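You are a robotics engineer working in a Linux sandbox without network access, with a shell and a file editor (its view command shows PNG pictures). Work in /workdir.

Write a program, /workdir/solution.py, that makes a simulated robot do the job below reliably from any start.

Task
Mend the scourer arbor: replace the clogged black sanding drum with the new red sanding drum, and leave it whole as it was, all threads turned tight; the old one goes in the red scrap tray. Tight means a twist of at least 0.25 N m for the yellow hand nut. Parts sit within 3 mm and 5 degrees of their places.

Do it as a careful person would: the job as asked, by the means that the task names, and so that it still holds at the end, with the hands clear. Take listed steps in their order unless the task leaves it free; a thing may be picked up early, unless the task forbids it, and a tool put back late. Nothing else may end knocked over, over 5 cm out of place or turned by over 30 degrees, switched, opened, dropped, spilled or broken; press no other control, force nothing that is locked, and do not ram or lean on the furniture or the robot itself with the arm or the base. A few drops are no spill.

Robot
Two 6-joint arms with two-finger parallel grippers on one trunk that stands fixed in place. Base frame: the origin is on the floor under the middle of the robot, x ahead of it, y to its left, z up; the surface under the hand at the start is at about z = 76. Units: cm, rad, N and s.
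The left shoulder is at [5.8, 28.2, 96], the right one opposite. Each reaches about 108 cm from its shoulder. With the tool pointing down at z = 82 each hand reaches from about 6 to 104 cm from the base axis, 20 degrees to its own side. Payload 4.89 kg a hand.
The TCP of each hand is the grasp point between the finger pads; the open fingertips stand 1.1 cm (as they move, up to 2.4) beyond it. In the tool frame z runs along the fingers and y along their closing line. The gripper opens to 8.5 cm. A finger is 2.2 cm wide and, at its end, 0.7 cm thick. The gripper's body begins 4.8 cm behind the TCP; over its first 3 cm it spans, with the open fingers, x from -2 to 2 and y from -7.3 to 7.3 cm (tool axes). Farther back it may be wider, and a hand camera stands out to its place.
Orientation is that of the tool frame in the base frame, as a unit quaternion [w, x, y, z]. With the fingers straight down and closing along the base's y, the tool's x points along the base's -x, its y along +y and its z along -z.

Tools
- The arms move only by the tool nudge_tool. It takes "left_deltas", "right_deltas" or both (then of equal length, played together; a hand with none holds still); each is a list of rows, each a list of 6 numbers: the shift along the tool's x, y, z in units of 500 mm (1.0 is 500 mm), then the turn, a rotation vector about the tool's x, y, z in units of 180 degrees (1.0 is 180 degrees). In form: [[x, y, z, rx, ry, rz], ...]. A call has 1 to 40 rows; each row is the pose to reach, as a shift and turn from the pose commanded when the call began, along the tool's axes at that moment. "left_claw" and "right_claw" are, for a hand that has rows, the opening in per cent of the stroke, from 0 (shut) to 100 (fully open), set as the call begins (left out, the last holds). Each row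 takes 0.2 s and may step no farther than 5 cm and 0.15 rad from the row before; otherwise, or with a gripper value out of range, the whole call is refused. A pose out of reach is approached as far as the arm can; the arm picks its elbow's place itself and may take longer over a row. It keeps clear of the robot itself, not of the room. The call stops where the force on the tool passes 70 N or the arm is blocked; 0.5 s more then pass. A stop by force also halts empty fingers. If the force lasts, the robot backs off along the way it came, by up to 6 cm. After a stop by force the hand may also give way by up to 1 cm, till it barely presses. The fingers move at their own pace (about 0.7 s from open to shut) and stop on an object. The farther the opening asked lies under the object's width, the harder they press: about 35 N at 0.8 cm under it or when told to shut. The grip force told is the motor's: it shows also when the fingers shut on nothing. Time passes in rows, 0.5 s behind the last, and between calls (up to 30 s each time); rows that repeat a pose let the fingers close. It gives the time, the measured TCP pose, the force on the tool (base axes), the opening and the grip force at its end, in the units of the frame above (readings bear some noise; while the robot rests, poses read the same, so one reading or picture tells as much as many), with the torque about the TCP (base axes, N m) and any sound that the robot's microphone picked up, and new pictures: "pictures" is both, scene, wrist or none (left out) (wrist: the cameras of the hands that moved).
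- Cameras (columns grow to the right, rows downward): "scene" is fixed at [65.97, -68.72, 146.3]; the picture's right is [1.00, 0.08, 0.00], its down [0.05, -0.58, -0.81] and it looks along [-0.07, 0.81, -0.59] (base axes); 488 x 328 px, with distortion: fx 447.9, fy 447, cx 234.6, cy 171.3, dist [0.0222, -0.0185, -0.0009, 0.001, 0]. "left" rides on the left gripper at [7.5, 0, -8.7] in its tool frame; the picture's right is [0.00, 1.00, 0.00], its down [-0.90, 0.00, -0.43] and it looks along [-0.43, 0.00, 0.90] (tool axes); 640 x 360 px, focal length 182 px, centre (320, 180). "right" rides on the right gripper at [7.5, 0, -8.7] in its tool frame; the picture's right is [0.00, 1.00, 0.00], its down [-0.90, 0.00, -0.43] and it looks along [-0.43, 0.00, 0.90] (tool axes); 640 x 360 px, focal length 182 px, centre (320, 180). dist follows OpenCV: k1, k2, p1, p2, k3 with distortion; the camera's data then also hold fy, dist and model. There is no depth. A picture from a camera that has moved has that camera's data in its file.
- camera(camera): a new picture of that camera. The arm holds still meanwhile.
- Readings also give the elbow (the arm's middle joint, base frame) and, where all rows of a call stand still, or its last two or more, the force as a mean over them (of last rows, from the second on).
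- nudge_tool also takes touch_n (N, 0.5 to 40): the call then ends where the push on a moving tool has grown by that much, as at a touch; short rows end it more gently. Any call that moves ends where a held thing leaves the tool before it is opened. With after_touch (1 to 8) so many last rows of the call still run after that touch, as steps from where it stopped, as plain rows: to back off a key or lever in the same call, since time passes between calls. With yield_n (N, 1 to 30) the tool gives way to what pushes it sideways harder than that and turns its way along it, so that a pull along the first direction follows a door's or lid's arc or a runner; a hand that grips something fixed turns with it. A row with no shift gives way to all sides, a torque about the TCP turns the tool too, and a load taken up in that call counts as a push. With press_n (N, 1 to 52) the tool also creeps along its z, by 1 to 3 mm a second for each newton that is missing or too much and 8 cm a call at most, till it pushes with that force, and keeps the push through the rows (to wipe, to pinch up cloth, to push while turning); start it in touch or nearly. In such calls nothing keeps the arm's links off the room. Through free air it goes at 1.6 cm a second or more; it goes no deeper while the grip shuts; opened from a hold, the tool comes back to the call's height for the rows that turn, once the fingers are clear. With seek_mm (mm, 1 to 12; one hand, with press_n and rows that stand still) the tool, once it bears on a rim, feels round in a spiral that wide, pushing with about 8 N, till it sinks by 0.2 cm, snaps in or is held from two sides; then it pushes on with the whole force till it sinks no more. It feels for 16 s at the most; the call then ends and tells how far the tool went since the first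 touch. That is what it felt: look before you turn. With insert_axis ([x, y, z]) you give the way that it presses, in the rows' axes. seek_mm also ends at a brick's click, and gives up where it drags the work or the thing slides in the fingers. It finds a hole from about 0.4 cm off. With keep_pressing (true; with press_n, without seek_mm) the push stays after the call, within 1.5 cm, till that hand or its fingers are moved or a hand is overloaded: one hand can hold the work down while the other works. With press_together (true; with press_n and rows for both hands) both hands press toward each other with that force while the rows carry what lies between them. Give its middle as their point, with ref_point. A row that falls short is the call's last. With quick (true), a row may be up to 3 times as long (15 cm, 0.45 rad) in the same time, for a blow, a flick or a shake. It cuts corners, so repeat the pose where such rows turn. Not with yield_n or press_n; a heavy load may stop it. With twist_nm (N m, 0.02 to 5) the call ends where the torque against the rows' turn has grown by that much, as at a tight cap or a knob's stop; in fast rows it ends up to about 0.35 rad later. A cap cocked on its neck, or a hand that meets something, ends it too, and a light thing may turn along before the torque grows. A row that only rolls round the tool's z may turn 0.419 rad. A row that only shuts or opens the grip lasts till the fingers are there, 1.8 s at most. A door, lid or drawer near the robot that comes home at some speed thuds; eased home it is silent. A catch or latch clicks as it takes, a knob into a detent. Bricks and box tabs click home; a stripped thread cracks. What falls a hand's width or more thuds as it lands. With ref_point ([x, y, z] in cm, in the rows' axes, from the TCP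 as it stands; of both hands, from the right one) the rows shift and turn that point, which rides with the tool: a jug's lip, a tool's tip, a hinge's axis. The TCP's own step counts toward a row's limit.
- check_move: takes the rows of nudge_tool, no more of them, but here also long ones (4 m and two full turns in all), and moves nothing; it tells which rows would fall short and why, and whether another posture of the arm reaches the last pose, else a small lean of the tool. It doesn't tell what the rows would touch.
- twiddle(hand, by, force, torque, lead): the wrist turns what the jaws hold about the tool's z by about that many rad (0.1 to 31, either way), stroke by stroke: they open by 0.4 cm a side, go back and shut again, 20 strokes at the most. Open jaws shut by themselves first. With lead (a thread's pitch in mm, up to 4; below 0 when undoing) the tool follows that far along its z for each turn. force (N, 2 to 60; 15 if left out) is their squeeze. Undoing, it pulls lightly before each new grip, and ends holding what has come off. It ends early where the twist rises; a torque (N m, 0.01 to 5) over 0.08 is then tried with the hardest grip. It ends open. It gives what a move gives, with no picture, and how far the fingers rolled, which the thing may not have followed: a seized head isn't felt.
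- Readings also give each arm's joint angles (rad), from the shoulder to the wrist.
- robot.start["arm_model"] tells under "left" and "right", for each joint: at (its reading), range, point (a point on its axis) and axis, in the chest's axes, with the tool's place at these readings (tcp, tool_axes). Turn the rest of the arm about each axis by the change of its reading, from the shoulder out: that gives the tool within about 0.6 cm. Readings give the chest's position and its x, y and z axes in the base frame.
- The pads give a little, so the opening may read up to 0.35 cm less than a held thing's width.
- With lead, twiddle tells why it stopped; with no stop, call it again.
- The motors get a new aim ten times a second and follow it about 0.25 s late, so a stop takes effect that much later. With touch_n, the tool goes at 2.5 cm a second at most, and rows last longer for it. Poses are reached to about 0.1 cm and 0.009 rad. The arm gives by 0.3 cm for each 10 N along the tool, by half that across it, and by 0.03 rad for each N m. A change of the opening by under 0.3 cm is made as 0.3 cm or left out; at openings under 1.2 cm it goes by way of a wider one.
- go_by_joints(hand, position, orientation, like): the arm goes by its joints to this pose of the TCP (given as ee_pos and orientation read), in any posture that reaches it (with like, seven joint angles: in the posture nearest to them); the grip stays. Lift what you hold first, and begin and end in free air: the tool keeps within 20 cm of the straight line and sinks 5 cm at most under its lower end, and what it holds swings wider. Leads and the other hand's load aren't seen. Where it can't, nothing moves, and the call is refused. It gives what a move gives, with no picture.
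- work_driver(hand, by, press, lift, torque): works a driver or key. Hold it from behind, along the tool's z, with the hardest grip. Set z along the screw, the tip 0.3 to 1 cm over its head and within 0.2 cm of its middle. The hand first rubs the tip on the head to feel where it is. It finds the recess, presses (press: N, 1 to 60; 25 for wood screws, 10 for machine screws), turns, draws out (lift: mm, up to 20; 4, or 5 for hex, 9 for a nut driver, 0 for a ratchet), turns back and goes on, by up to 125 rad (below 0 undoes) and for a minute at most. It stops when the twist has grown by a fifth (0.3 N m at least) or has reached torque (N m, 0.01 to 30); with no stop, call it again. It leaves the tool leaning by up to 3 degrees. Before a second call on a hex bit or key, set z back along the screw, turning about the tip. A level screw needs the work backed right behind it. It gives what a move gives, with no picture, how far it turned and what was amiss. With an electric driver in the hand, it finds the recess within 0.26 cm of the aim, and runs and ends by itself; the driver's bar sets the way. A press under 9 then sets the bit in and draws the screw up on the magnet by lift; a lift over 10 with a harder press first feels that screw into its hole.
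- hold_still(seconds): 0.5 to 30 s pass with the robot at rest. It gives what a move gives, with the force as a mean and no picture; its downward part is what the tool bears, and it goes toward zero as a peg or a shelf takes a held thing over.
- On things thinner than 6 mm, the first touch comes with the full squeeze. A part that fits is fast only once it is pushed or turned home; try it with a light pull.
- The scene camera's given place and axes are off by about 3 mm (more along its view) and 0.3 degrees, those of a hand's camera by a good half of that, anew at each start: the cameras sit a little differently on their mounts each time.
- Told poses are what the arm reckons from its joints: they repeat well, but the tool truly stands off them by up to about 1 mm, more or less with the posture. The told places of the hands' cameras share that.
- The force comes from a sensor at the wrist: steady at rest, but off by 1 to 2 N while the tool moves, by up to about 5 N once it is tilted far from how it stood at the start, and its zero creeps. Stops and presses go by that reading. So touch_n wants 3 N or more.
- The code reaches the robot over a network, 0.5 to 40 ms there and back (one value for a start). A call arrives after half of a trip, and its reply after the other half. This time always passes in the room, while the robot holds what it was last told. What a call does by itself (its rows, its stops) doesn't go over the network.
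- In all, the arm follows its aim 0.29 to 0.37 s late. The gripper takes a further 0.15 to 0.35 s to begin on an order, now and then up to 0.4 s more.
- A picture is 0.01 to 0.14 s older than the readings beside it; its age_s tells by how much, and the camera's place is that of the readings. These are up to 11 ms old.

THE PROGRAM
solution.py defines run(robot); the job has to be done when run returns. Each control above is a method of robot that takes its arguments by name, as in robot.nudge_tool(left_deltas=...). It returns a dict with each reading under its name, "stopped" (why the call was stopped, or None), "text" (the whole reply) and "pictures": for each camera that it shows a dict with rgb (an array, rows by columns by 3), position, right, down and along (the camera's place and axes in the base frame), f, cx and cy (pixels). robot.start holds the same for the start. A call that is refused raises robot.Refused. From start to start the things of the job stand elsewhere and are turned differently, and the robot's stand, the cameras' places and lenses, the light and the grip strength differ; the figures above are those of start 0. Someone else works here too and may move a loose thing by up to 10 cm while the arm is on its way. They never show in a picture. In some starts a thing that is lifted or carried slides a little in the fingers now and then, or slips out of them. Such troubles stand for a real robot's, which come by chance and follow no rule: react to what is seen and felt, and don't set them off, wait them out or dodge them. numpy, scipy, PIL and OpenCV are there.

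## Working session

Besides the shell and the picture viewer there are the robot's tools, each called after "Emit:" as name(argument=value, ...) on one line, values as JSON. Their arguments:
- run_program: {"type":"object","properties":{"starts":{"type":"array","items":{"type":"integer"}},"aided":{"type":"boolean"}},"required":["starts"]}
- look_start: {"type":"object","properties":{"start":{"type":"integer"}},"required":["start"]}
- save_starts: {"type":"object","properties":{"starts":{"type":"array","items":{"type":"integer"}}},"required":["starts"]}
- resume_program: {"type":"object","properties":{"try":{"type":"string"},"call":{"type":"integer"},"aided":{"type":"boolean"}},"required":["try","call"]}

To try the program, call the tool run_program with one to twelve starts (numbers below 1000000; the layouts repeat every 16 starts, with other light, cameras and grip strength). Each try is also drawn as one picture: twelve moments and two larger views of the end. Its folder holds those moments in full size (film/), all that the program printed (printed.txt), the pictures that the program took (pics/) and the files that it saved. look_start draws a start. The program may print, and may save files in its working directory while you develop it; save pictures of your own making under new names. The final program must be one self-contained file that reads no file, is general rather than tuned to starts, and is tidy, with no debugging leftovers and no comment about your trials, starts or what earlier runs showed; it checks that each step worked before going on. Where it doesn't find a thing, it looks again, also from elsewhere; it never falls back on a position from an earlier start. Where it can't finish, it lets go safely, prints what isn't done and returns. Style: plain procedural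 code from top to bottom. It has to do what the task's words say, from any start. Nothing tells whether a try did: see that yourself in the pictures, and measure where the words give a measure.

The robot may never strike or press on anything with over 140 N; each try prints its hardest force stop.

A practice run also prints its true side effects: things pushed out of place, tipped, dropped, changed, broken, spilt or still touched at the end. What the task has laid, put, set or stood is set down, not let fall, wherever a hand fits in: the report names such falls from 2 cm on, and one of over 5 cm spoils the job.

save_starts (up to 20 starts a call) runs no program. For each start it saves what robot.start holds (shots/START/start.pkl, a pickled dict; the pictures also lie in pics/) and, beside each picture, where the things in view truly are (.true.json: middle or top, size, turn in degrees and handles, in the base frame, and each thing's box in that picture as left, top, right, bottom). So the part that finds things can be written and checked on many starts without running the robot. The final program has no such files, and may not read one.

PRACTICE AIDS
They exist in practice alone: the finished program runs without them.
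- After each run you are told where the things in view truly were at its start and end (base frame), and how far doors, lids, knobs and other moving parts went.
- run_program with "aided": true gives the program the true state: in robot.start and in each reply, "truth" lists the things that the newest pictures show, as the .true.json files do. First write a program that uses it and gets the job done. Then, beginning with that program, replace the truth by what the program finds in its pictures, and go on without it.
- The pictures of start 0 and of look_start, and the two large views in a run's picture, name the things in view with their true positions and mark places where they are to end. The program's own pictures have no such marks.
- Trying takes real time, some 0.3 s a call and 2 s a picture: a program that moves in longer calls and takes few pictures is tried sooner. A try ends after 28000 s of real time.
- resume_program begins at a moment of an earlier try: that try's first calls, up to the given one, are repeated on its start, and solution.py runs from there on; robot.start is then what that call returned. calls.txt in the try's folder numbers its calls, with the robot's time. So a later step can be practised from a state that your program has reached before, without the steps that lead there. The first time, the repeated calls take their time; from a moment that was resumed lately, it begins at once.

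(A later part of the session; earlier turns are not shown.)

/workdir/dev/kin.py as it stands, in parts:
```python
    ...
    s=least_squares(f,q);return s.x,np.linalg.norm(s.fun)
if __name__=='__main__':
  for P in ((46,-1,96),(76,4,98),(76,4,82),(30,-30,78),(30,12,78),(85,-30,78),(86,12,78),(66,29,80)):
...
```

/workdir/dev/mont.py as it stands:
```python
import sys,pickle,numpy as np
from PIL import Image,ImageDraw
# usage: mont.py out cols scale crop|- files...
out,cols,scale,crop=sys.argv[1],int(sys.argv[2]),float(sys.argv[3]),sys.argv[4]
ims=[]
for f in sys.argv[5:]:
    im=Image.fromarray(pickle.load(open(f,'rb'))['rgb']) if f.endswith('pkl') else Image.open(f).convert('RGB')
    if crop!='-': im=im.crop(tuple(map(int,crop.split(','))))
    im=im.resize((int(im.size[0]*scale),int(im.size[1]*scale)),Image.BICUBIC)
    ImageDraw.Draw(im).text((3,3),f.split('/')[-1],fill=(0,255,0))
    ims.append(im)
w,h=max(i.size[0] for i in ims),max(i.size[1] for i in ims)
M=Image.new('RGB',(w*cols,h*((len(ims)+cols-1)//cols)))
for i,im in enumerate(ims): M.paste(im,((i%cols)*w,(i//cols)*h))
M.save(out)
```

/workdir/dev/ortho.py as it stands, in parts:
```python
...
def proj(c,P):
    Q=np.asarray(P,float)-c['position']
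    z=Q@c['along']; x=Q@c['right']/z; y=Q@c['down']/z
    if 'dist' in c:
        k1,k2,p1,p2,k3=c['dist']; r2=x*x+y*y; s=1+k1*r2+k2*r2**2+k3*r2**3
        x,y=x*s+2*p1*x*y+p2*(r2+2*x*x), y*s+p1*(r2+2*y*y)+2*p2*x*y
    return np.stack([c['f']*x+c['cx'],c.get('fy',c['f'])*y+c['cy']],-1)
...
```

View /workdir/pics/m.png

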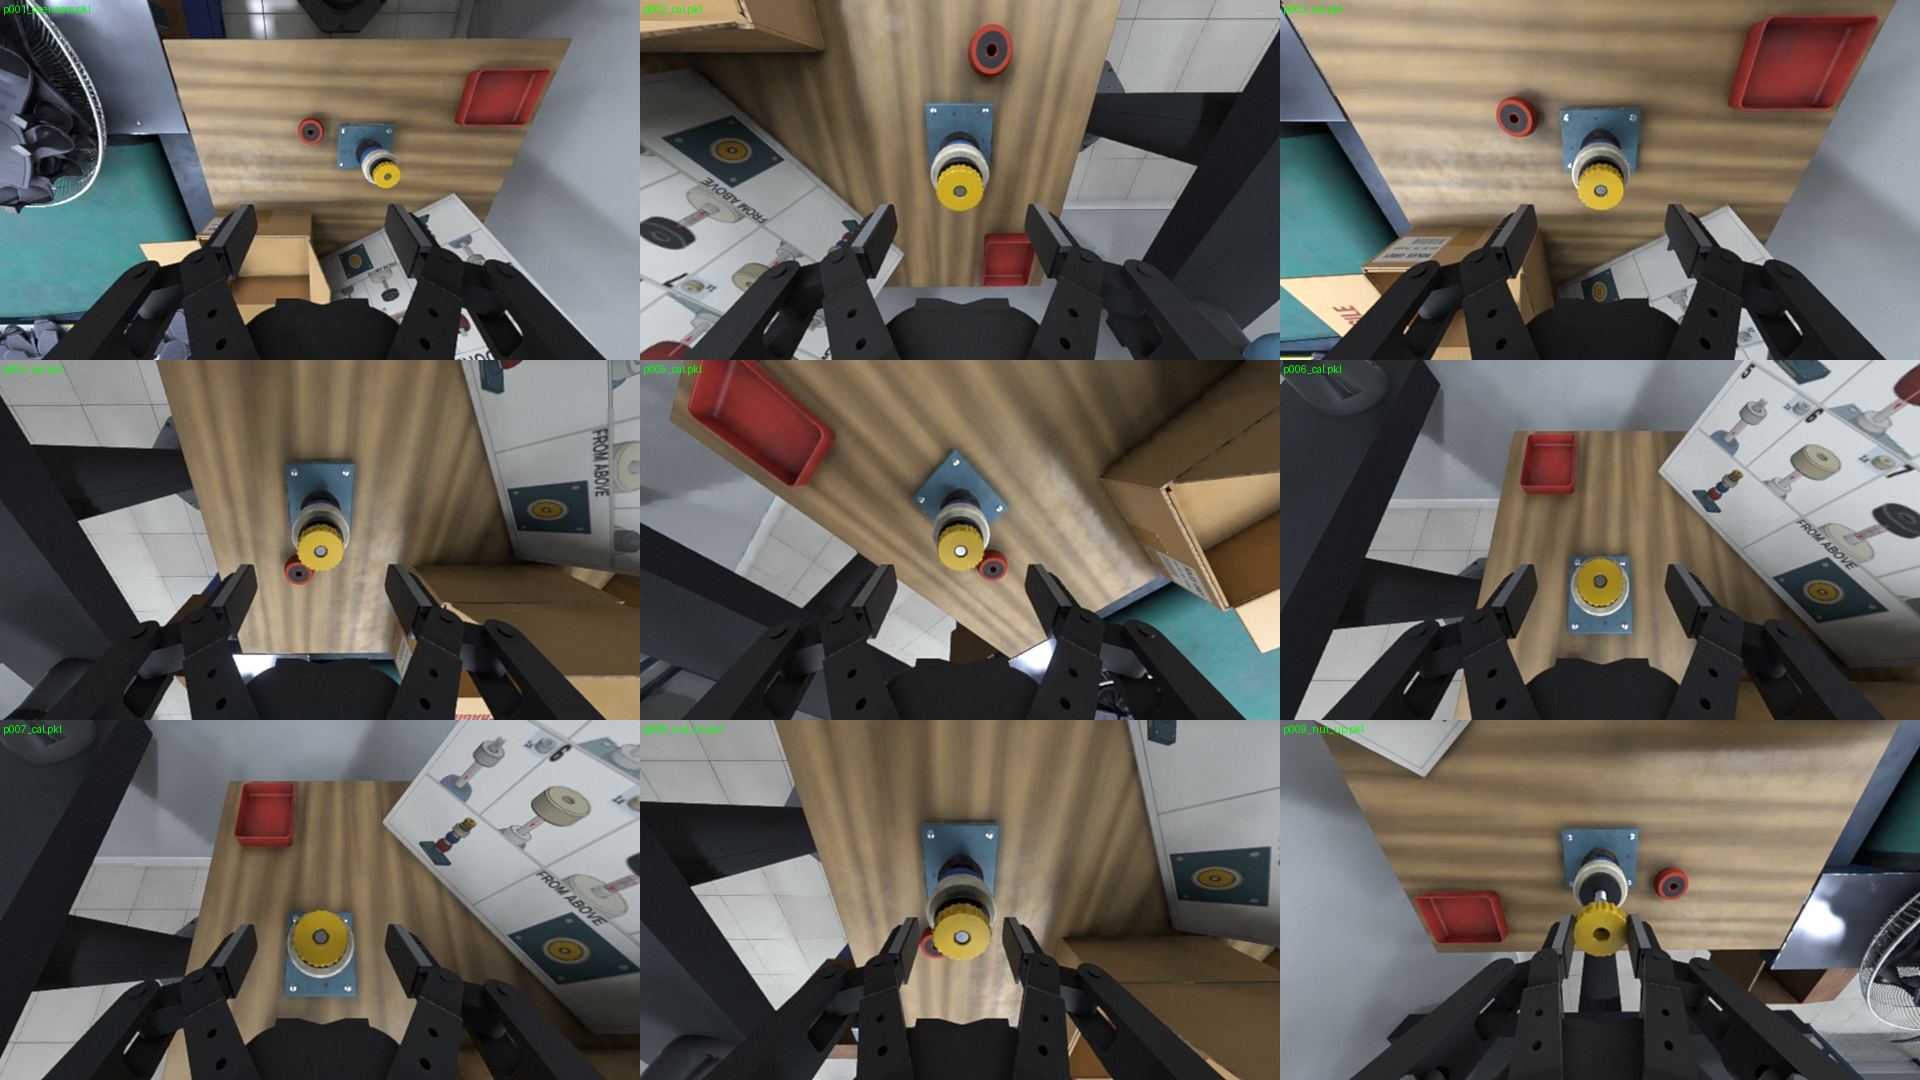

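```bash
cd /workdir && python dev/mont.py pics/m.png 3 1 - runs/007_start0/p0{47,49,51,58,64,79,85,91,97}*.pkl; python dev/mont.py pics/m2.png 7 1.7 240,120,400,290 runs/007_start0/p0{52,59,65,80,86,92,98,53,60,66,81,87,93,99,54,61,75,82,88,94}*.pkl runs/007_start0/p100*.pkl runs/007_start0/p0{57,63,78,84,90,96}*.pkl runs/007_start0/p105*.pkl
```

```text
(no output)
```

View /workdir/pics/m.png

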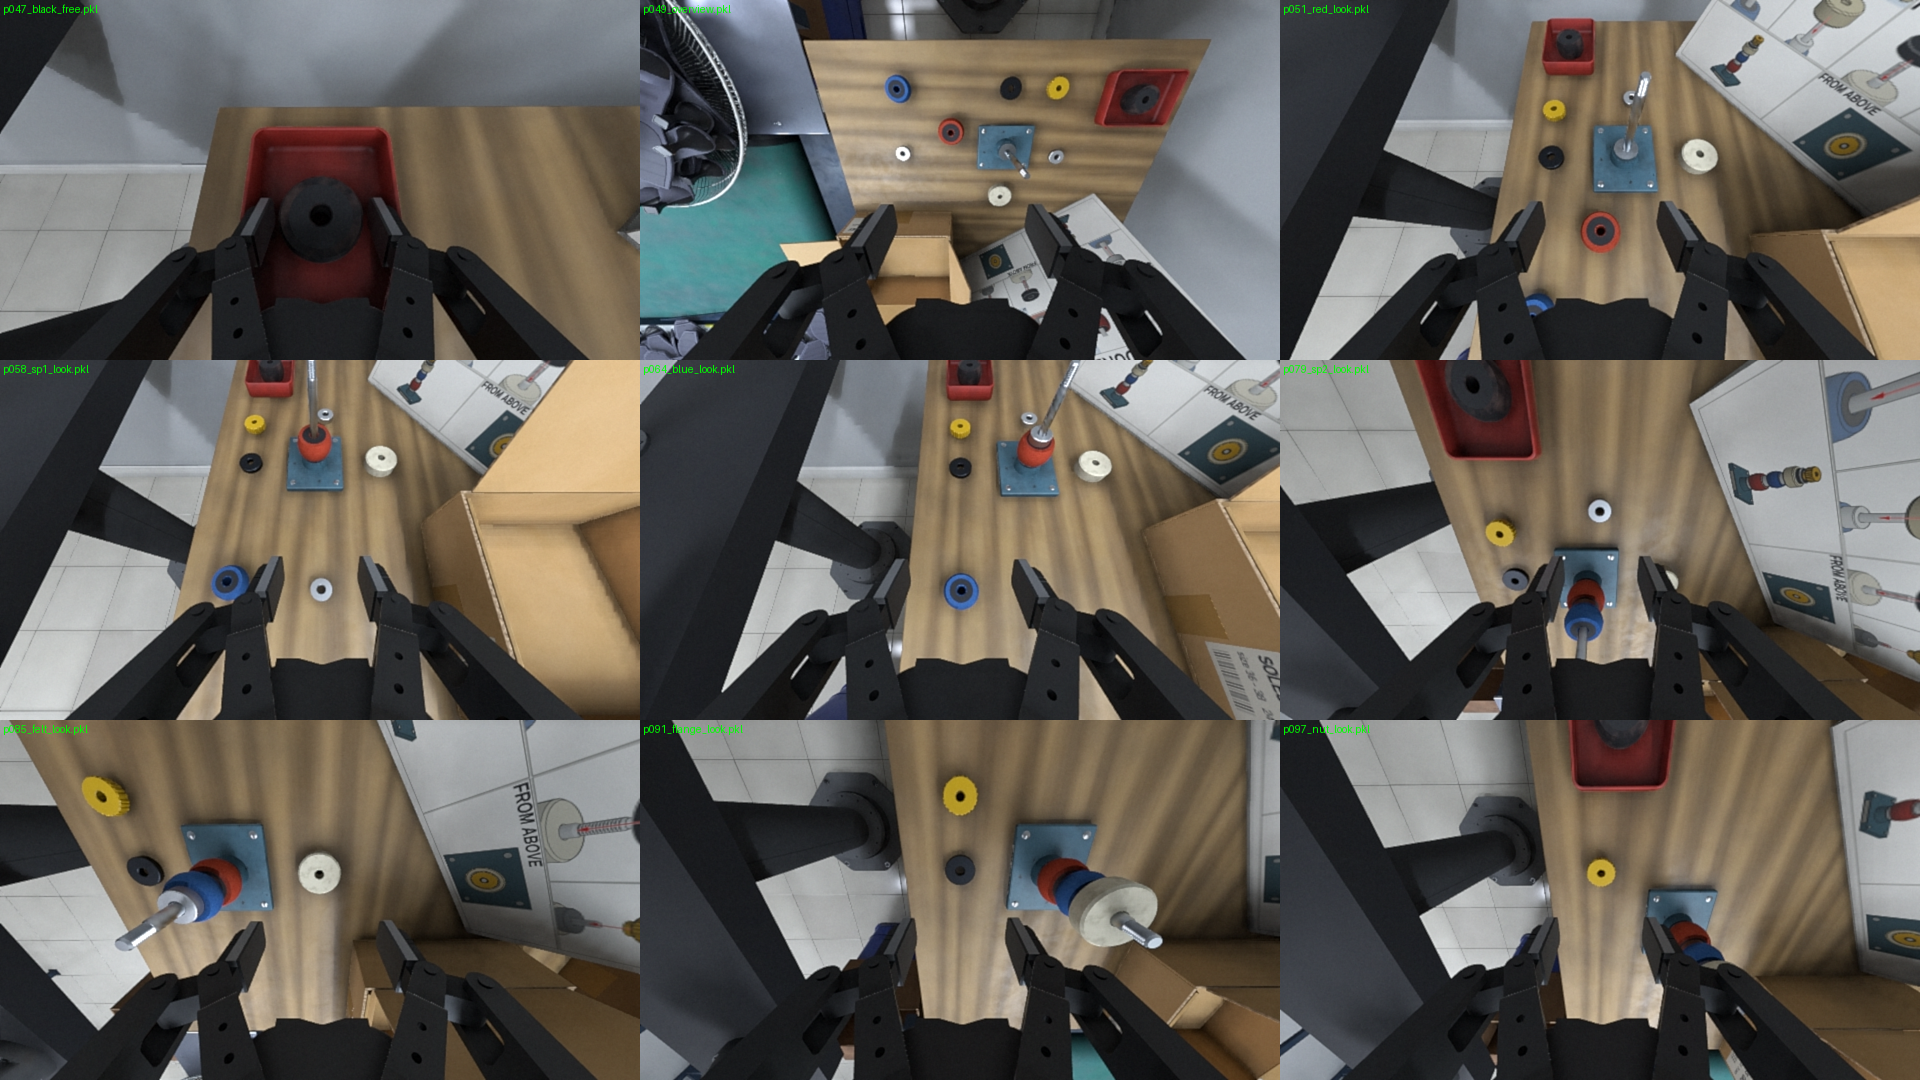

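View /workdir/pics/m2.png

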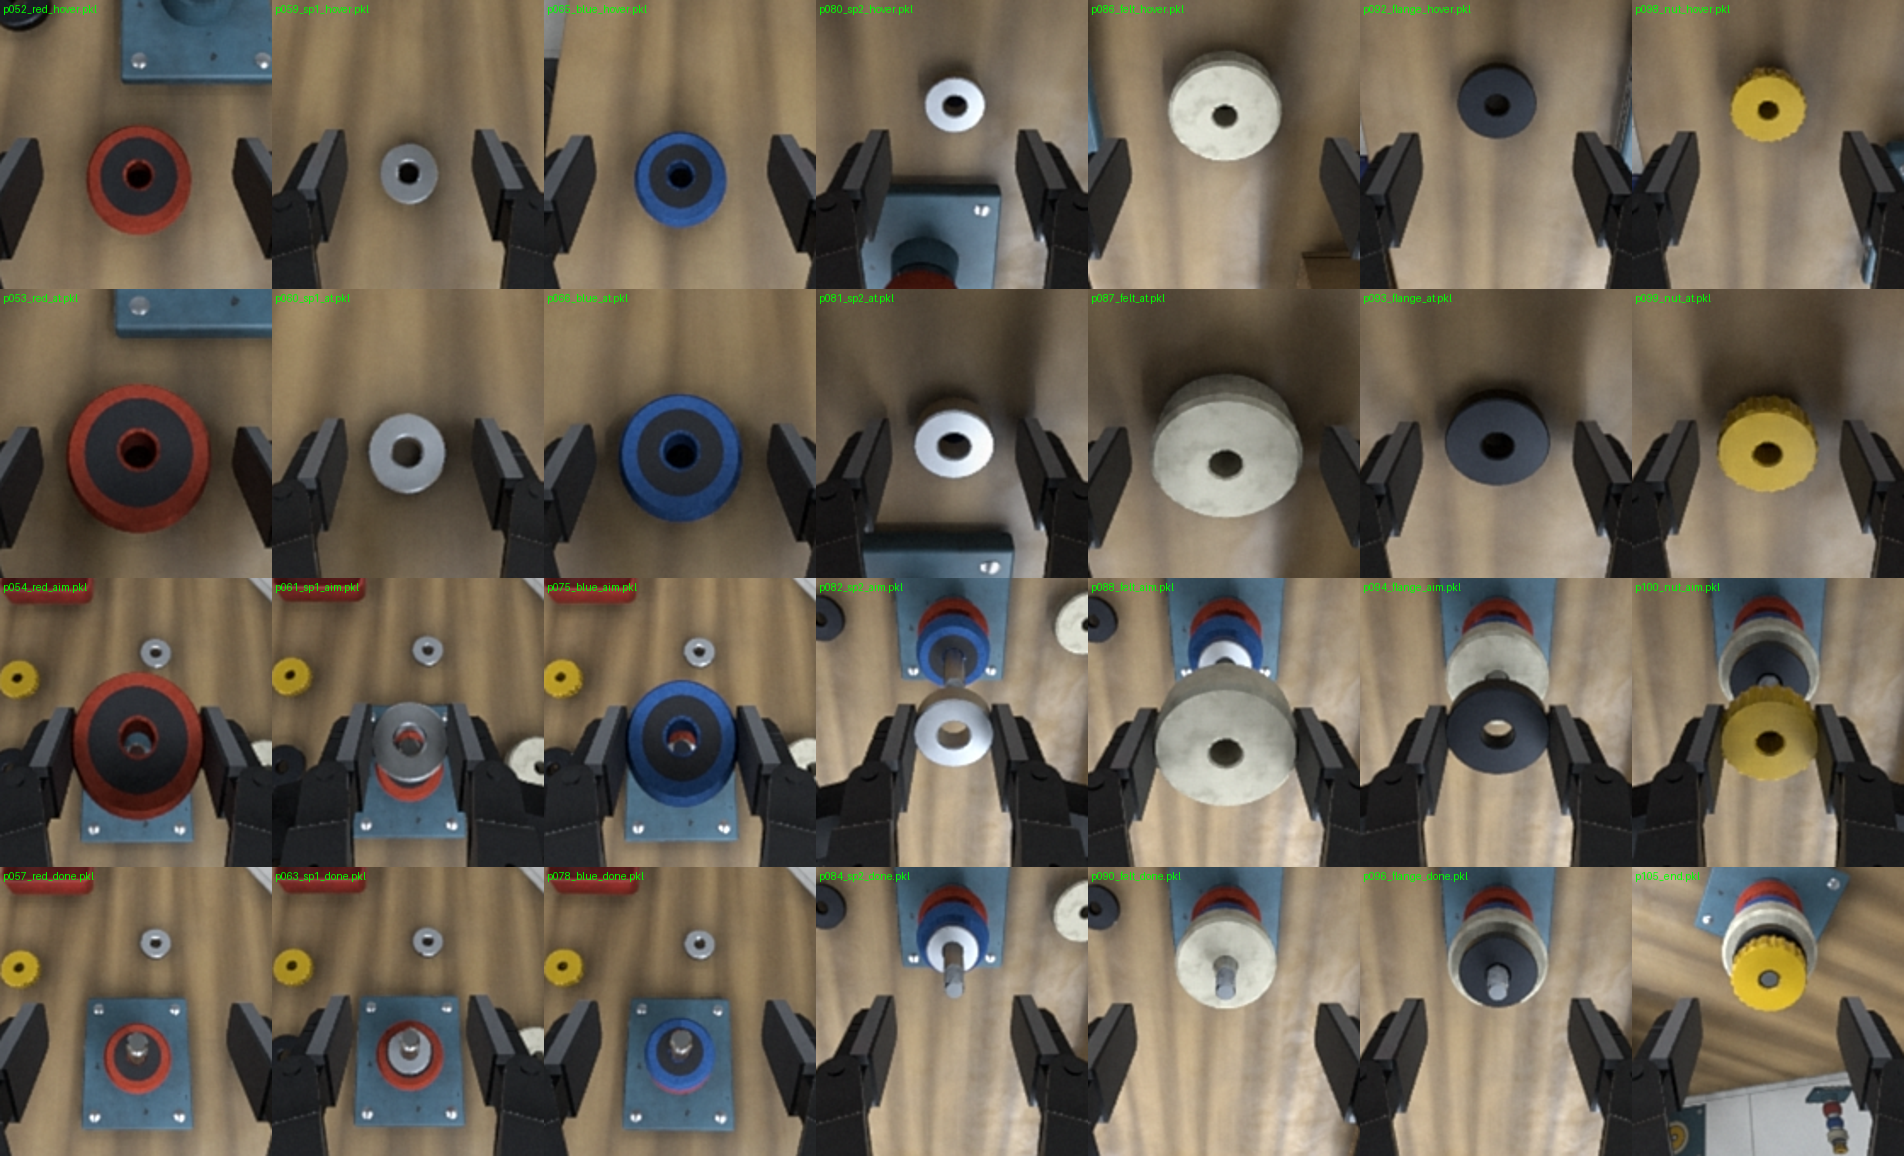

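Emit:
save_starts(starts=[16,17,18,19,20,21,22,23,24,25,26,27,28,29,30,31,32,33,34,35])

```text
shots/16: start.pkl, pics/000_scene.true.json, pics/000_right.true.json, pics/000_left.true.json
shots/17: start.pkl, pics/000_scene.true.json, pics/000_right.true.json, pics/000_left.true.json
shots/18: start.pkl, pics/000_scene.true.json, pics/000_right.true.json, pics/000_left.true.json
shots/19: start.pkl, pics/000_scene.true.json, pics/000_right.true.json, pics/000_left.true.json
shots/20: start.pkl, pics/000_scene.true.json, pics/000_right.true.json, pics/000_left.true.json
shots/21: start.pkl, pics/000_scene.true.json, pics/000_right.true.json, pics/000_left.true.json
shots/22: start.pkl, pics/000_scene.true.json, pics/000_right.true.json, pics/000_left.true.json
shots/23: start.pkl, pics/000_scene.true.json, pics/000_right.true.json, pics/000_left.true.json
shots/24: start.pkl, pics/000_scene.true.json, pics/000_right.true.json, pics/000_left.true.json
shots/25: start.pkl, pics/000_scene.true.json, pics/000_right.true.json, pics/000_left.true.json
shots/26: start.pkl, pics/000_scene.true.json, pics/000_right.true.json, pics/000_left.true.json
shots/27: start.pkl, pics/000_scene.true.json, pics/000_right.true.json, pics/000_left.true.json
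shots/28: start.pkl, pics/000_scene.true.json, pics/000_right.true.json, pics/000_left.true.json
shots/29: start.pkl, pics/000_scene.true.json, pics/000_right.true.json, pics/000_left.true.json
shots/30: start.pkl, pics/000_scene.true.json, pics/000_right.true.json, pics/000_left.true.json
shots/31: start.pkl, pics/000_scene.true.json, pics/000_right.true.json, pics/000_left.true.json
shots/32: start.pkl, pics/000_scene.true.json, pics/000_right.true.json, pics/000_left.true.json
shots/33: start.pkl, pics/000_scene.true.json, pics/000_right.true.json, pics/000_left.true.json
shots/34: start.pkl, pics/000_scene.true.json, pics/000_right.true.json, pics/000_left.true.json
shots/35: start.pkl, pics/000_scene.true.json, pics/000_right.true.json, pics/000_left.true.json
```

```bash
cd /workdir && python dev/mont.py pics/m.png 6 0.5 - $(for s in $(seq 0 35); do echo shots/$s/pics/000_right.png; done); python - <<'E'
import json,pickle,numpy as np
for s in range(36):
    d=pickle.load(open(f'shots/{s}/start.pkl','rb'))
    T={}
    for c in ('scene','right','left'):
        for t in json.load(open(f'shots/{s}/pics/000_{c}.true.json'))['things']:
            if 'centre' in t: T[t['name']]=np.array(t['centre'])
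    A=T['yellow hand nut']
    print(s,A, T.get('new red sanding drum',A)-A, T.get('red scrap tray',A)-A, d['right_ee_pos'],d['left_ee_pos'])
E
```

```text
0 [61.  -1.  91.3] [ -3.9 -11.9 -13.8] [-10.   25.  -13.8] [52.2, -20.37, 111.33] [48.51, 28.03, 112.34]
1 [76.   4.  91.3] [-11.4 -19.4 -13.8] [-10.   25.  -13.8] [52.35, -20.03, 116.02] [61.75, 37.64, 111.85]
2 [66.  -1.  91.3] [  6.1 -13.5 -13.8] [-10.   25.  -13.8] [50.27, -24.76, 113.82] [53.1, 17.99, 113.38]
3 [56.  -1.  91.3] [  5.6 -22.6 -13.8] [-10.   25.  -13.8] [56.68, -26.4, 113.29] [57.5, 20.84, 112.17]
4 [71.   4.  91.3] [  0.3 -22.3 -13.8] [-10.   25.  -13.8] [51.72, -21.76, 113.84] [52.62, 30.81, 118.35]
5 [76.  -1.  91.3] [  4.  -16.2 -13.8] [-10.   25.  -13.8] [53.22, -17.63, 112.74] [56.96, 28.46, 112.75]
6 [61.  -1.  91.3] [-11.9 -14.  -13.8] [-10.   25.  -13.8] [54.79, -24.58, 119.57] [49.5, 26.29, 118.14]
7 [61.   4.  91.3] [-13.2 -16.1 -13.8] [-10.   25.  -13.8] [53.9, -15.44, 112.02] [51.06, 23.14, 118.15]
8 [66.   4.  91.3] [ -5.8  -9.8 -13.8] [-10.   25.  -13.8] [60.5, -24.0, 111.89] [51.24, 22.67, 116.11]
9 [61.  -1.  91.3] [  5.  -16.2 -13.8] [-10.   25.  -13.8] [49.56, -26.19, 118.84] [58.27, 30.03, 114.96]
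10 [66.  -1.  91.3] [ -5.2 -22.7 -13.8] [-10.   25.  -13.8] [50.62, -24.09, 117.25] [52.33, 20.21, 112.6]
11 [56.  -1.  91.3] [-10.  -22.6 -13.8] [-10.   25.  -13.8] [50.41, -24.55, 117.4] [51.31, 22.6, 115.56]
12 [71.   4.  91.3] [ -5.2 -29.3 -13.8] [-10.   25.  -13.8] [56.81, -17.65, 111.5] [51.22, 22.88, 115.8]
13 [56.  -1.  91.3] [  6.7 -25.1 -13.8] [-10.   25.  -13.8] [53.09, -17.98, 119.5] [57.07, 29.05, 111.5]
14 [46.  -1.  91.3] [ -1.7 -16.  -13.8] [-10.   25.  -13.8] [61.37, -26.17, 112.87] [56.75, 19.25, 115.32]
15 [61.  -1.  91.3] [-11.  -12.5 -13.8] [-10.   25.  -13.8] [51.39, -22.35, 111.13] [54.82, 29.37, 110.75]
16 [61.  -1.  91.3] [ -3.9 -11.9 -13.8] [-10.   25.  -13.8] [56.85, -22.6, 113.86] [62.01, 26.86, 112.23]
17 [76.   4.  91.3] [-11.4 -19.4 -13.8] [-10.   25.  -13.8] [59.58, -21.9, 110.34] [52.03, 20.75, 113.8]
18 [66.  -1.  91.3] [  6.1 -13.5 -13.8] [-10.   25.  -13.8] [59.76, -27.44, 111.47] [50.69, 23.9, 118.4]
19 [56.  -1.  91.3] [  5.6 -22.6 -13.8] [-10.   25.  -13.8] [50.52, -24.21, 121.01] [49.92, 25.54, 121.05]
20 [71.   4.  91.3] [  0.3 -22.3 -13.8] [-10.   25.  -13.8] [53.97, -15.1, 111.9] [48.22, 28.58, 117.83]
21 [76.  -1.  91.3] [  4.  -16.2 -13.8] [-10.   25.  -13.8] [50.49, -24.28, 118.82] [57.63, 31.93, 116.89]
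22 [61.  -1.  91.3] [-11.9 -14.  -13.8] [-10.   25.  -13.8] [51.46, -22.2, 112.68] [63.87, 35.04, 112.47]
23 [61.   4.  91.3] [-13.2 -16.1 -13.8] [-10.   25.  -13.8] [52.4, -19.8, 112.76] [56.5, 36.51, 115.08]
24 [66.   4.  91.3] [ -5.8  -9.8 -13.8] [-10.   25.  -13.8] [46.49, -9.27, 120.8] [55.29, 35.55, 112.8]
25 [61.  -1.  91.3] [  5.  -16.2 -13.8] [-10.   25.  -13.8] [52.98, -18.27, 117.91] [58.28, 22.13, 115.08]
26 [66.  -1.  91.3] [ -5.2 -22.6 -13.8] [-10.   25.  -13.8] [53.27, -17.39, 113.1] [52.36, 20.08, 113.42]
27 [56.  -1.  91.3] [-10.  -22.6 -13.8] [-10.   25.  -13.8] [52.51, -19.64, 110.26] [52.29, 20.12, 119.87]
28 [71.   4.  91.3] [ -5.2 -29.3 -13.8] [0. 0. 0.] [57.15, -21.75, 115.37] [52.65, 19.33, 120.11]
29 [56.  -1.  91.3] [  6.7 -25.1 -13.8] [-10.   25.  -13.8] [52.31, -20.06, 114.85] [53.71, 16.03, 113.12]
30 [46.  -1.  91.3] [ -1.7 -16.  -13.8] [0. 0. 0.] [56.67, -23.72, 113.2] [54.22, 24.48, 118.76]
31 [61.  -1.  91.3] [-11.  -12.5 -13.8] [-10.   25.  -13.8] [52.47, -19.47, 114.35] [58.06, 21.25, 114.02]
32 [61.  -1.  91.3] [ -3.9 -11.9 -13.8] [-10.   25.  -13.8] [55.72, -27.01, 112.31] [50.86, 23.47, 113.76]
33 [76.   4.  91.3] [-11.4 -19.4 -13.8] [-10.   25.  -13.8] [51.71, -21.74, 118.73] [66.99, 40.8, 110.3]
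34 [66.  -1.  91.3] [  6.1 -13.5 -13.8] [-10.   25.  -13.8] [55.39, -25.41, 120.09] [51.89, 21.17, 114.59]
35 [56.  -1.  91.3] [  5.6 -22.6 -13.8] [-10.   25.  -13.8] [51.78, -21.52, 117.31] [50.33, 24.61, 116.12]
```

View /workdir/pics/m.png

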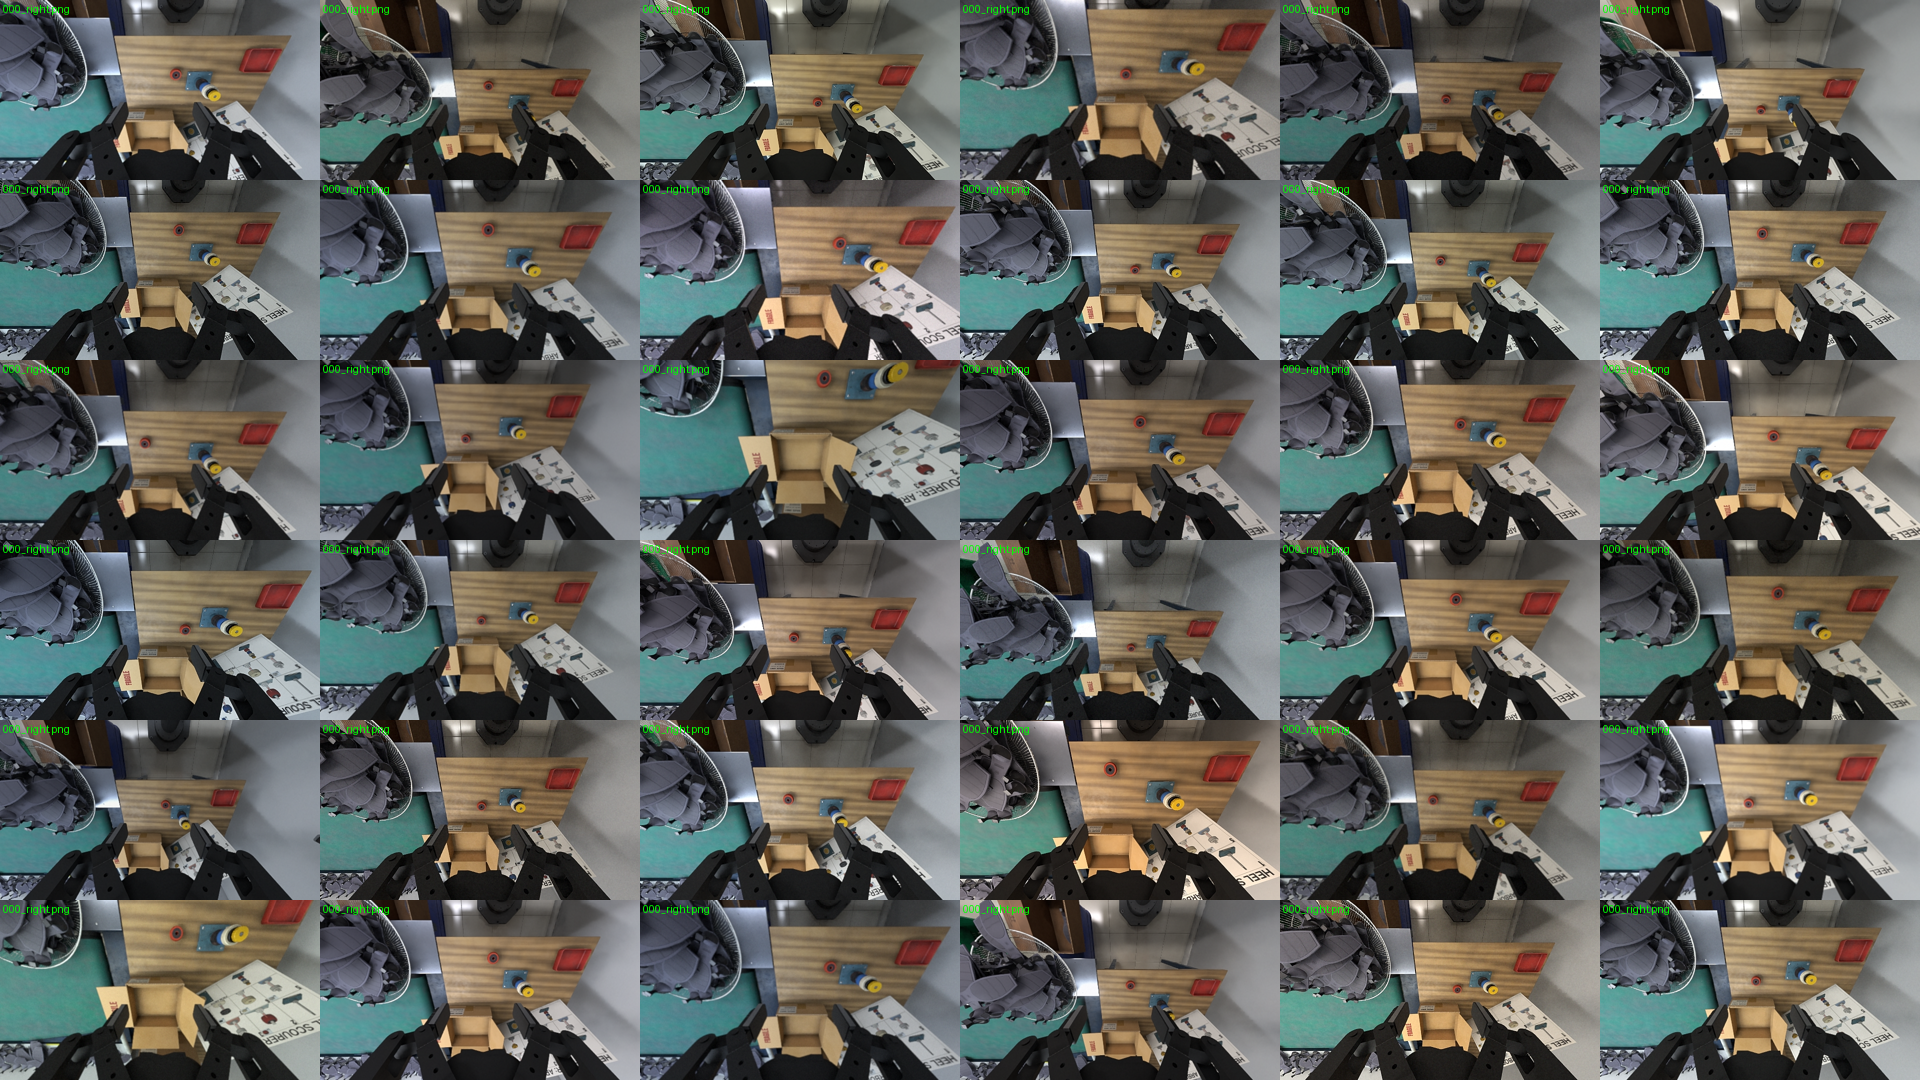

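```bash
cd /workdir && cat > dev/col.py <<'E'
import json,pickle,numpy as np,sys,cv2,glob
sys.path.insert(0,'dev')
from ortho import proj
np.set_printoptions(precision=2,suppress=True,linewidth=200)
def samp(c,P):
    uv=proj(c,P); ok=(uv[:,0]>1)&(uv[:,0]<639)&(uv[:,1]>1)&(uv[:,1]<200)
    uv=uv[ok].astype(int)
    return c['rgb'][uv[:,1],uv[:,0]].astype(float)
def ring(C,r,n=24):
    a=np.arange(n)*2*np.pi/n
    return np.array(C)+r*np.c_[np.cos(a),np.sin(a),0*a]
def ch(v): 
    v=v+4
    return np.stack([np.log(v[...,0]/v[...,1]),np.log(v[...,2]/v[...,1]),np.log(v.mean(-1))],-1)
R={}
for s in range(36):
    d=pickle.load(open(f'shots/{s}/start.pkl','rb'))
    T={}
    for c in ('scene','right','left'):
        for t in json.load(open(f'shots/{s}/pics/000_{c}.true.json'))['things']:
            if 'centre' in t: T[t['name']]=np.array(t['centre'])
    A=np.r_[T['yellow hand nut'][:2],76]
    for cam in ('right','left'):
        c=d['pictures'][cam]
        w=samp(c,np.vstack([ring(A+[-12,3,0],r) for r in (2,3,4,5)]))
        if len(w)<20: continue
        w=ch(np.median(w,0)); R.setdefault('wood abs',[]).append(w)
        for n,P in dict(nut=ring(A+[0,0,16.3],1.2),teal=A+np.array([[-4.2,y,1] for y in np.linspace(-3,3,10)]),red=ring(T['new red sanding drum']+[0,0,1.1],2.4),redtop=ring(T['new red sanding drum']+[0,0,1.5],1.4),tray=ring(A+[-10,25,0.4],2.5),wood2=ring(A+[-16,-30,0],2.5),wood3=ring(A+[3,22,0],2.5),wood4=ring(A+[13,-22,0],2.5),carton=A+np.array([[17.7,y,5] for y in np.linspace(-30,-15,10)])).items():
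            v=samp(c,P)
            if len(v)>8: R.setdefault(n,[]).append(ch(np.median(v,0))-w)
for n,v in R.items():
    v=np.array(v); print(n,len(v),'min',v.min(0),'5%',np.percentile(v,5,0),'med',np.median(v,0),'95%',np.percentile(v,95,0),'max',v.max(0))
print()
G={'nut':(1.9,1.25),'flange':(1,1.4),'felt':(2,1.8),'spacer':(1.2,1.1),'blue':(2.0,2.15),'black':(3,1.4),'new red':(2.6,2.4)}
H={'nut':1.9,'flange':1,'felt':2,'spacer':1.2,'blue':2.4,'black':3,'new red':3}
R={}
for f in sorted(glob.glob('runs/007*/p*.pkl')):
    if not any(k in f for k in('look','hover','overview','left','_at')): continue
    c=pickle.load(open(f,'rb'))
    for t in c['truth']:
        for k,(h,r) in G.items():
            if k in t['name'] and 'size' in t and t['centre'][2]<78:
                F=np.array(t['centre'])-[0,0,H[k]/2]
                uv=proj(c,F[None])[0]
                if not(uv[1]<180 and 30<uv[0]<610 and uv[1]>20 or abs(uv[0]-320)<10 and 20<uv[1]<250): continue
                def s2(P):
                    uv=np.clip(proj(c,P).astype(int),0,[639,359]); return np.median(c['rgb'][uv[:,1],uv[:,0]].astype(float),0)
                w=ch(s2(ring(F,t['size'][0]/2+2)))
                R.setdefault(k,[]).append(ch(s2(ring(F+[0,0,h],r)))-w)
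                R.setdefault('w'+f[5:16],[]).append(w)
for n,v in R.items():
    v=np.array(v); print(n,len(v),'min',v.min(0),'5%',np.percentile(v,5,0),'med',np.median(v,0),'95%',np.percentile(v,95,0),'max',v.max(0))
E
python dev/col.py
```

```text
wood abs 71 min [ 0.11 -0.41  4.47] 5% [ 0.12 -0.38  4.56] med [ 0.17 -0.29  4.7 ] 95% [ 0.23 -0.2   4.86] max [ 0.26 -0.17  4.9 ]
nut 43 min [-0.05 -1.3   0.08] 5% [-0.03 -1.27  0.23] med [-0.   -0.82  0.29] 95% [ 0.02 -0.16  0.46] max [ 0.05 -0.1   0.48]
teal 71 min [-0.53  0.27 -0.26] 5% [-0.52  0.29 -0.21] med [-0.42  0.4  -0.1 ] 95% [-0.31  0.46  0.01] max [-0.29  0.48  0.06]
red 67 min [ 0.26 -0.24 -0.75] 5% [ 0.37 -0.11 -0.52] med [ 0.49  0.04 -0.15] 95% [0.73 0.14 0.02] max [0.96 0.21 0.03]
redtop 65 min [-0.17  0.17 -0.63] 5% [-0.13  0.2  -0.59] med [-0.    0.29 -0.48] 95% [ 0.14  0.36 -0.3 ] max [ 0.45  0.38 -0.25]
tray 71 min [ 0.64  0.11 -0.5 ] 5% [ 0.68  0.13 -0.48] med [ 0.78  0.2  -0.37] 95% [ 0.82  0.26 -0.3 ] max [ 0.85  0.26 -0.24]
wood2 68 min [-0.06 -0.02  0.09] 5% [-0.06 -0.02  0.14] med [-0.03  0.03  0.25] 95% [-0.    0.08  0.32] max [0.01 0.12 0.34]
wood3 64 min [-0.02 -0.11 -0.27] 5% [-0.   -0.08 -0.25] med [ 0.02 -0.02 -0.14] 95% [ 0.04  0.02 -0.07] max [ 0.05  0.03 -0.03]
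wood4 37 min [-0.07  0.04  0.09] 5% [-0.07  0.05  0.1 ] med [-0.04  0.08  0.18] 95% [-0.01  0.12  0.27] max [-0.01  0.13  0.29]
carton 10 min [ 0.07 -0.15 -0.32] 5% [ 0.07 -0.14 -0.32] med [ 0.09 -0.14 -0.23] 95% [ 0.1  -0.06 -0.16] max [ 0.1  -0.06 -0.16]

new red 31 min [-0.01 -0.15 -0.72] 5% [ 0.17 -0.12 -0.54] med [ 0.64 -0.03 -0.2 ] 95% [ 0.72  0.07 -0.06] max [0.74 0.2  0.02]
w007_start0/ 106 min [ 0.09 -0.38  3.81] 5% [ 0.11 -0.34  4.17] med [ 0.15 -0.24  4.71] 95% [ 0.6  -0.08  4.89] max [0.83 0.03 5.07]
nut 59 min [-0.03 -1.26  0.12] 5% [-0.01 -1.18  0.17] med [ 0.01 -0.99  0.27] 95% [ 0.05 -0.72  0.32] max [ 0.07 -0.51  0.59]
flange 62 min [-0.28  0.31 -1.34] 5% [-0.26  0.32 -1.27] med [-0.23  0.4  -1.13] 95% [-0.2   0.44 -0.66] max [-0.18  0.47 -0.33]
felt 52 min [-0.18  0.05  0.53] 5% [-0.17  0.05  0.55] med [-0.15  0.18  0.59] 95% [-0.08  0.22  0.73] max [-0.06  0.23  0.92]
spacer 49 min [-0.28  0.14 -0.1 ] 5% [-0.22  0.21  0.04] med [-0.19  0.28  0.37] 95% [-0.12  0.33  0.77] max [-0.09  0.35  1.1 ]
blue 35 min [-0.7   0.45 -0.48] 5% [-0.69  0.58 -0.35] med [-0.62  0.72 -0.13] 95% [-0.51  0.77  0.02] max [-0.46  0.78  0.04]
black 20 min [-0.94  0.06 -0.14] 5% [-0.88  0.06 -0.14] med [-0.8   0.13 -0.05] 95% [-0.6   0.19  0.11] max [-0.57  0.2   0.11]
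w007_start1/ 89 min [ 0.05 -0.5   3.53] 5% [ 0.11 -0.45  3.87] med [ 0.2  -0.34  4.47] 95% [ 0.65 -0.14  4.63] max [ 0.95 -0.12  4.83]
w007_start14 113 min [ 0.07 -0.42  3.65] 5% [ 0.1  -0.39  3.9 ] med [ 0.14 -0.28  4.51] 95% [ 0.61 -0.13  4.7 ] max [ 0.8  -0.02  4.86]
```

```bash
cd /workdir && cat > dev/vis0.py <<'E'
import itertools, cv2, numpy as np
from scipy.optimize import least_squares
from scipy.spatial.transform import Rotation
UP=np.array([0,0,1.0])
def ring(radius,height,n=48):
    a=np.arange(n)*2*np.pi/n
    return np.c_[radius*np.cos(a),radius*np.sin(a),np.full(n,float(height))]
def view(pic,mount=np.zeros(6)):
    axes=np.array([pic['right'],pic['down'],pic['along']],float)
    v=dict(position=np.array(pic['position'],float)+mount[:3]@axes,axes=Rotation.from_rotvec(mount[3:]).as_matrix()@axes,f=pic['f'],centre=np.array([pic['cx'],pic['cy']]))
    return v
def edges(v,pic):
    soft=cv2.GaussianBlur(np.sqrt(pic['rgb'].astype(np.float32)+10),(0,0),0.6)
    v['gx']=cv2.Sobel(soft,-1,1,0,ksize=1)/2; v['gy']=cv2.Sobel(soft,-1,0,1,ksize=1)/2
    return v
def project(v,P):
    q=(P-v['position'])@v['axes'].T
    return v['f']*q[...,:2]/np.maximum(q[...,2:],1e-3)+v['centre']
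def sample(im,uv):
    return cv2.remap(im,(uv-0.5).astype(np.float32),None,cv2.INTER_LINEAR)
def strength(v,rims,feet):
    pts=np.vstack([ring(*r) for r in rims]); 
    t=project(v,feet[0]+pts+np.cross(UP,pts)*0.01)-project(v,feet[0]+pts)
    t/=np.linalg.norm(t,axis=1,keepdims=True)
    uv=project(v,feet[:,None]+pts)
    gx,gy=sample(v['gx'],uv),sample(v['gy'],uv)
    return np.linalg.norm(gx*t[:,1:]-gy*t[:,:1],axis=2)
def fit(v,rims,foot,span=0.6,depth=0):
    los=foot+UP*rims[0][1]-v['position']; los/=abs(los[2])
    step=0.08; n=int(round(span/step)); m=int(round(depth/0.4))
    for k in range(4):
        g=np.array(list(itertools.product(range(-n,n+1),range(-n,n+1),range(-m,m+1))))*step
        feet=foot+g*[1,1,0]+5*g[:,2:]*los
        s=np.sqrt(strength(v,rims,feet)).mean(1)
        foot=feet[s.argmax()]
        step/=2.2; n=2; m=2 if depth else 0
    return foot,s.max()
E
cat > dev/cal0.py <<'E'
import sys,pickle,glob
sys.path.insert(0,'dev')
from vis0 import *
np.set_printoptions(precision=3,suppress=True,linewidth=200)
def load(f): return pickle.load(open(f,'rb'))
def calib(run,verbose=False,zsig=0.03):
    fs=sorted(glob.glob(run+'/p*_cal.pkl'))+sorted(glob.glob(run+'/p*_nut_on.pkl'))
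    P=[load(f) for f in fs]
    A=np.array([t['centre'] for t in P[0]['truth'] if 'nut' in t['name']][0]); A[2]=90.4
    uv=[]
    for p in P:
        v=edges(view(p),p); f,s=fit(v,[(1.8,1.9),(0.55,1.9)],A,0.7,0.4); uv.append(project(v,f+UP*1.9))
        if verbose: print(f-A,s)
    def res(x):
        return np.r_[np.concatenate([(project(view(p,x[3:]),x[:3])-u)/0.4 for p,u in zip(P,uv)]),x[3:6]/0.2,x[6:]/0.004,(x[2]-92.3)/zsig]
    s=least_squares(res,np.r_[A+UP*1.9,np.zeros(6)])
    if verbose: print(s.x[:3]-A-UP*1.9,s.x[3:6],np.degrees(s.x[6:]),'\n',res(s.x)[:2*len(P)]*0.4)
    return s.x[3:]
if __name__=='__main__':
  for r in ('0','1','14'):
    calib('runs/007_start'+r,True); calib('runs/007_start'+r,True,1.0)
E
python dev/cal0.py | grep -v '^\[[^]]*\] [0-9]'
```

```text
[-0.032 -0.181 -0.055] [-0.062  0.262  0.096] [0.034 0.072 0.007] 
 [ 0.235  0.05  -0.151  0.087 -0.29   0.701  0.025 -0.449 -0.074 -0.371 -0.016 -0.566  0.201  0.594]
[-0.031 -0.171 -0.164] [-0.064  0.195 -0.016] [0.078 0.067 0.011] 
 [ 0.218  0.102 -0.04   0.04  -0.281  0.533 -0.06  -0.592 -0.065  0.027 -0.013  0.009  0.177 -0.044]
[-0.105 -0.091 -0.041] [-0.045 -0.053  0.043] [-0.099 -0.    -0.008] 
 [ 0.16  -0.114 -0.014  0.033  0.055  0.549 -0.136 -0.415 -0.058 -0.313  0.239 -0.413 -0.246  0.586]
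[-0.105 -0.084 -0.124] [-0.044 -0.109 -0.046] [-0.063 -0.001 -0.01 ] 
 [ 0.142 -0.068  0.072 -0.006  0.055  0.426 -0.201 -0.519 -0.057 -0.013  0.229  0.014 -0.239  0.101]
[ 0.063 -0.036 -0.057] [-0.051 -0.016  0.243] [-0.031  0.098  0.074] 
 [ 0.25   0.019 -0.432  0.158 -0.444  0.288 -0.015  0.084  0.176 -0.373  0.303 -0.671  0.069  0.492]
[ 0.064 -0.027 -0.168] [-0.052 -0.091  0.13 ] [0.021 0.093 0.078] 
 [ 0.232  0.077 -0.318  0.109 -0.437  0.12  -0.114 -0.059  0.194  0.039  0.29  -0.091  0.064 -0.165]
```

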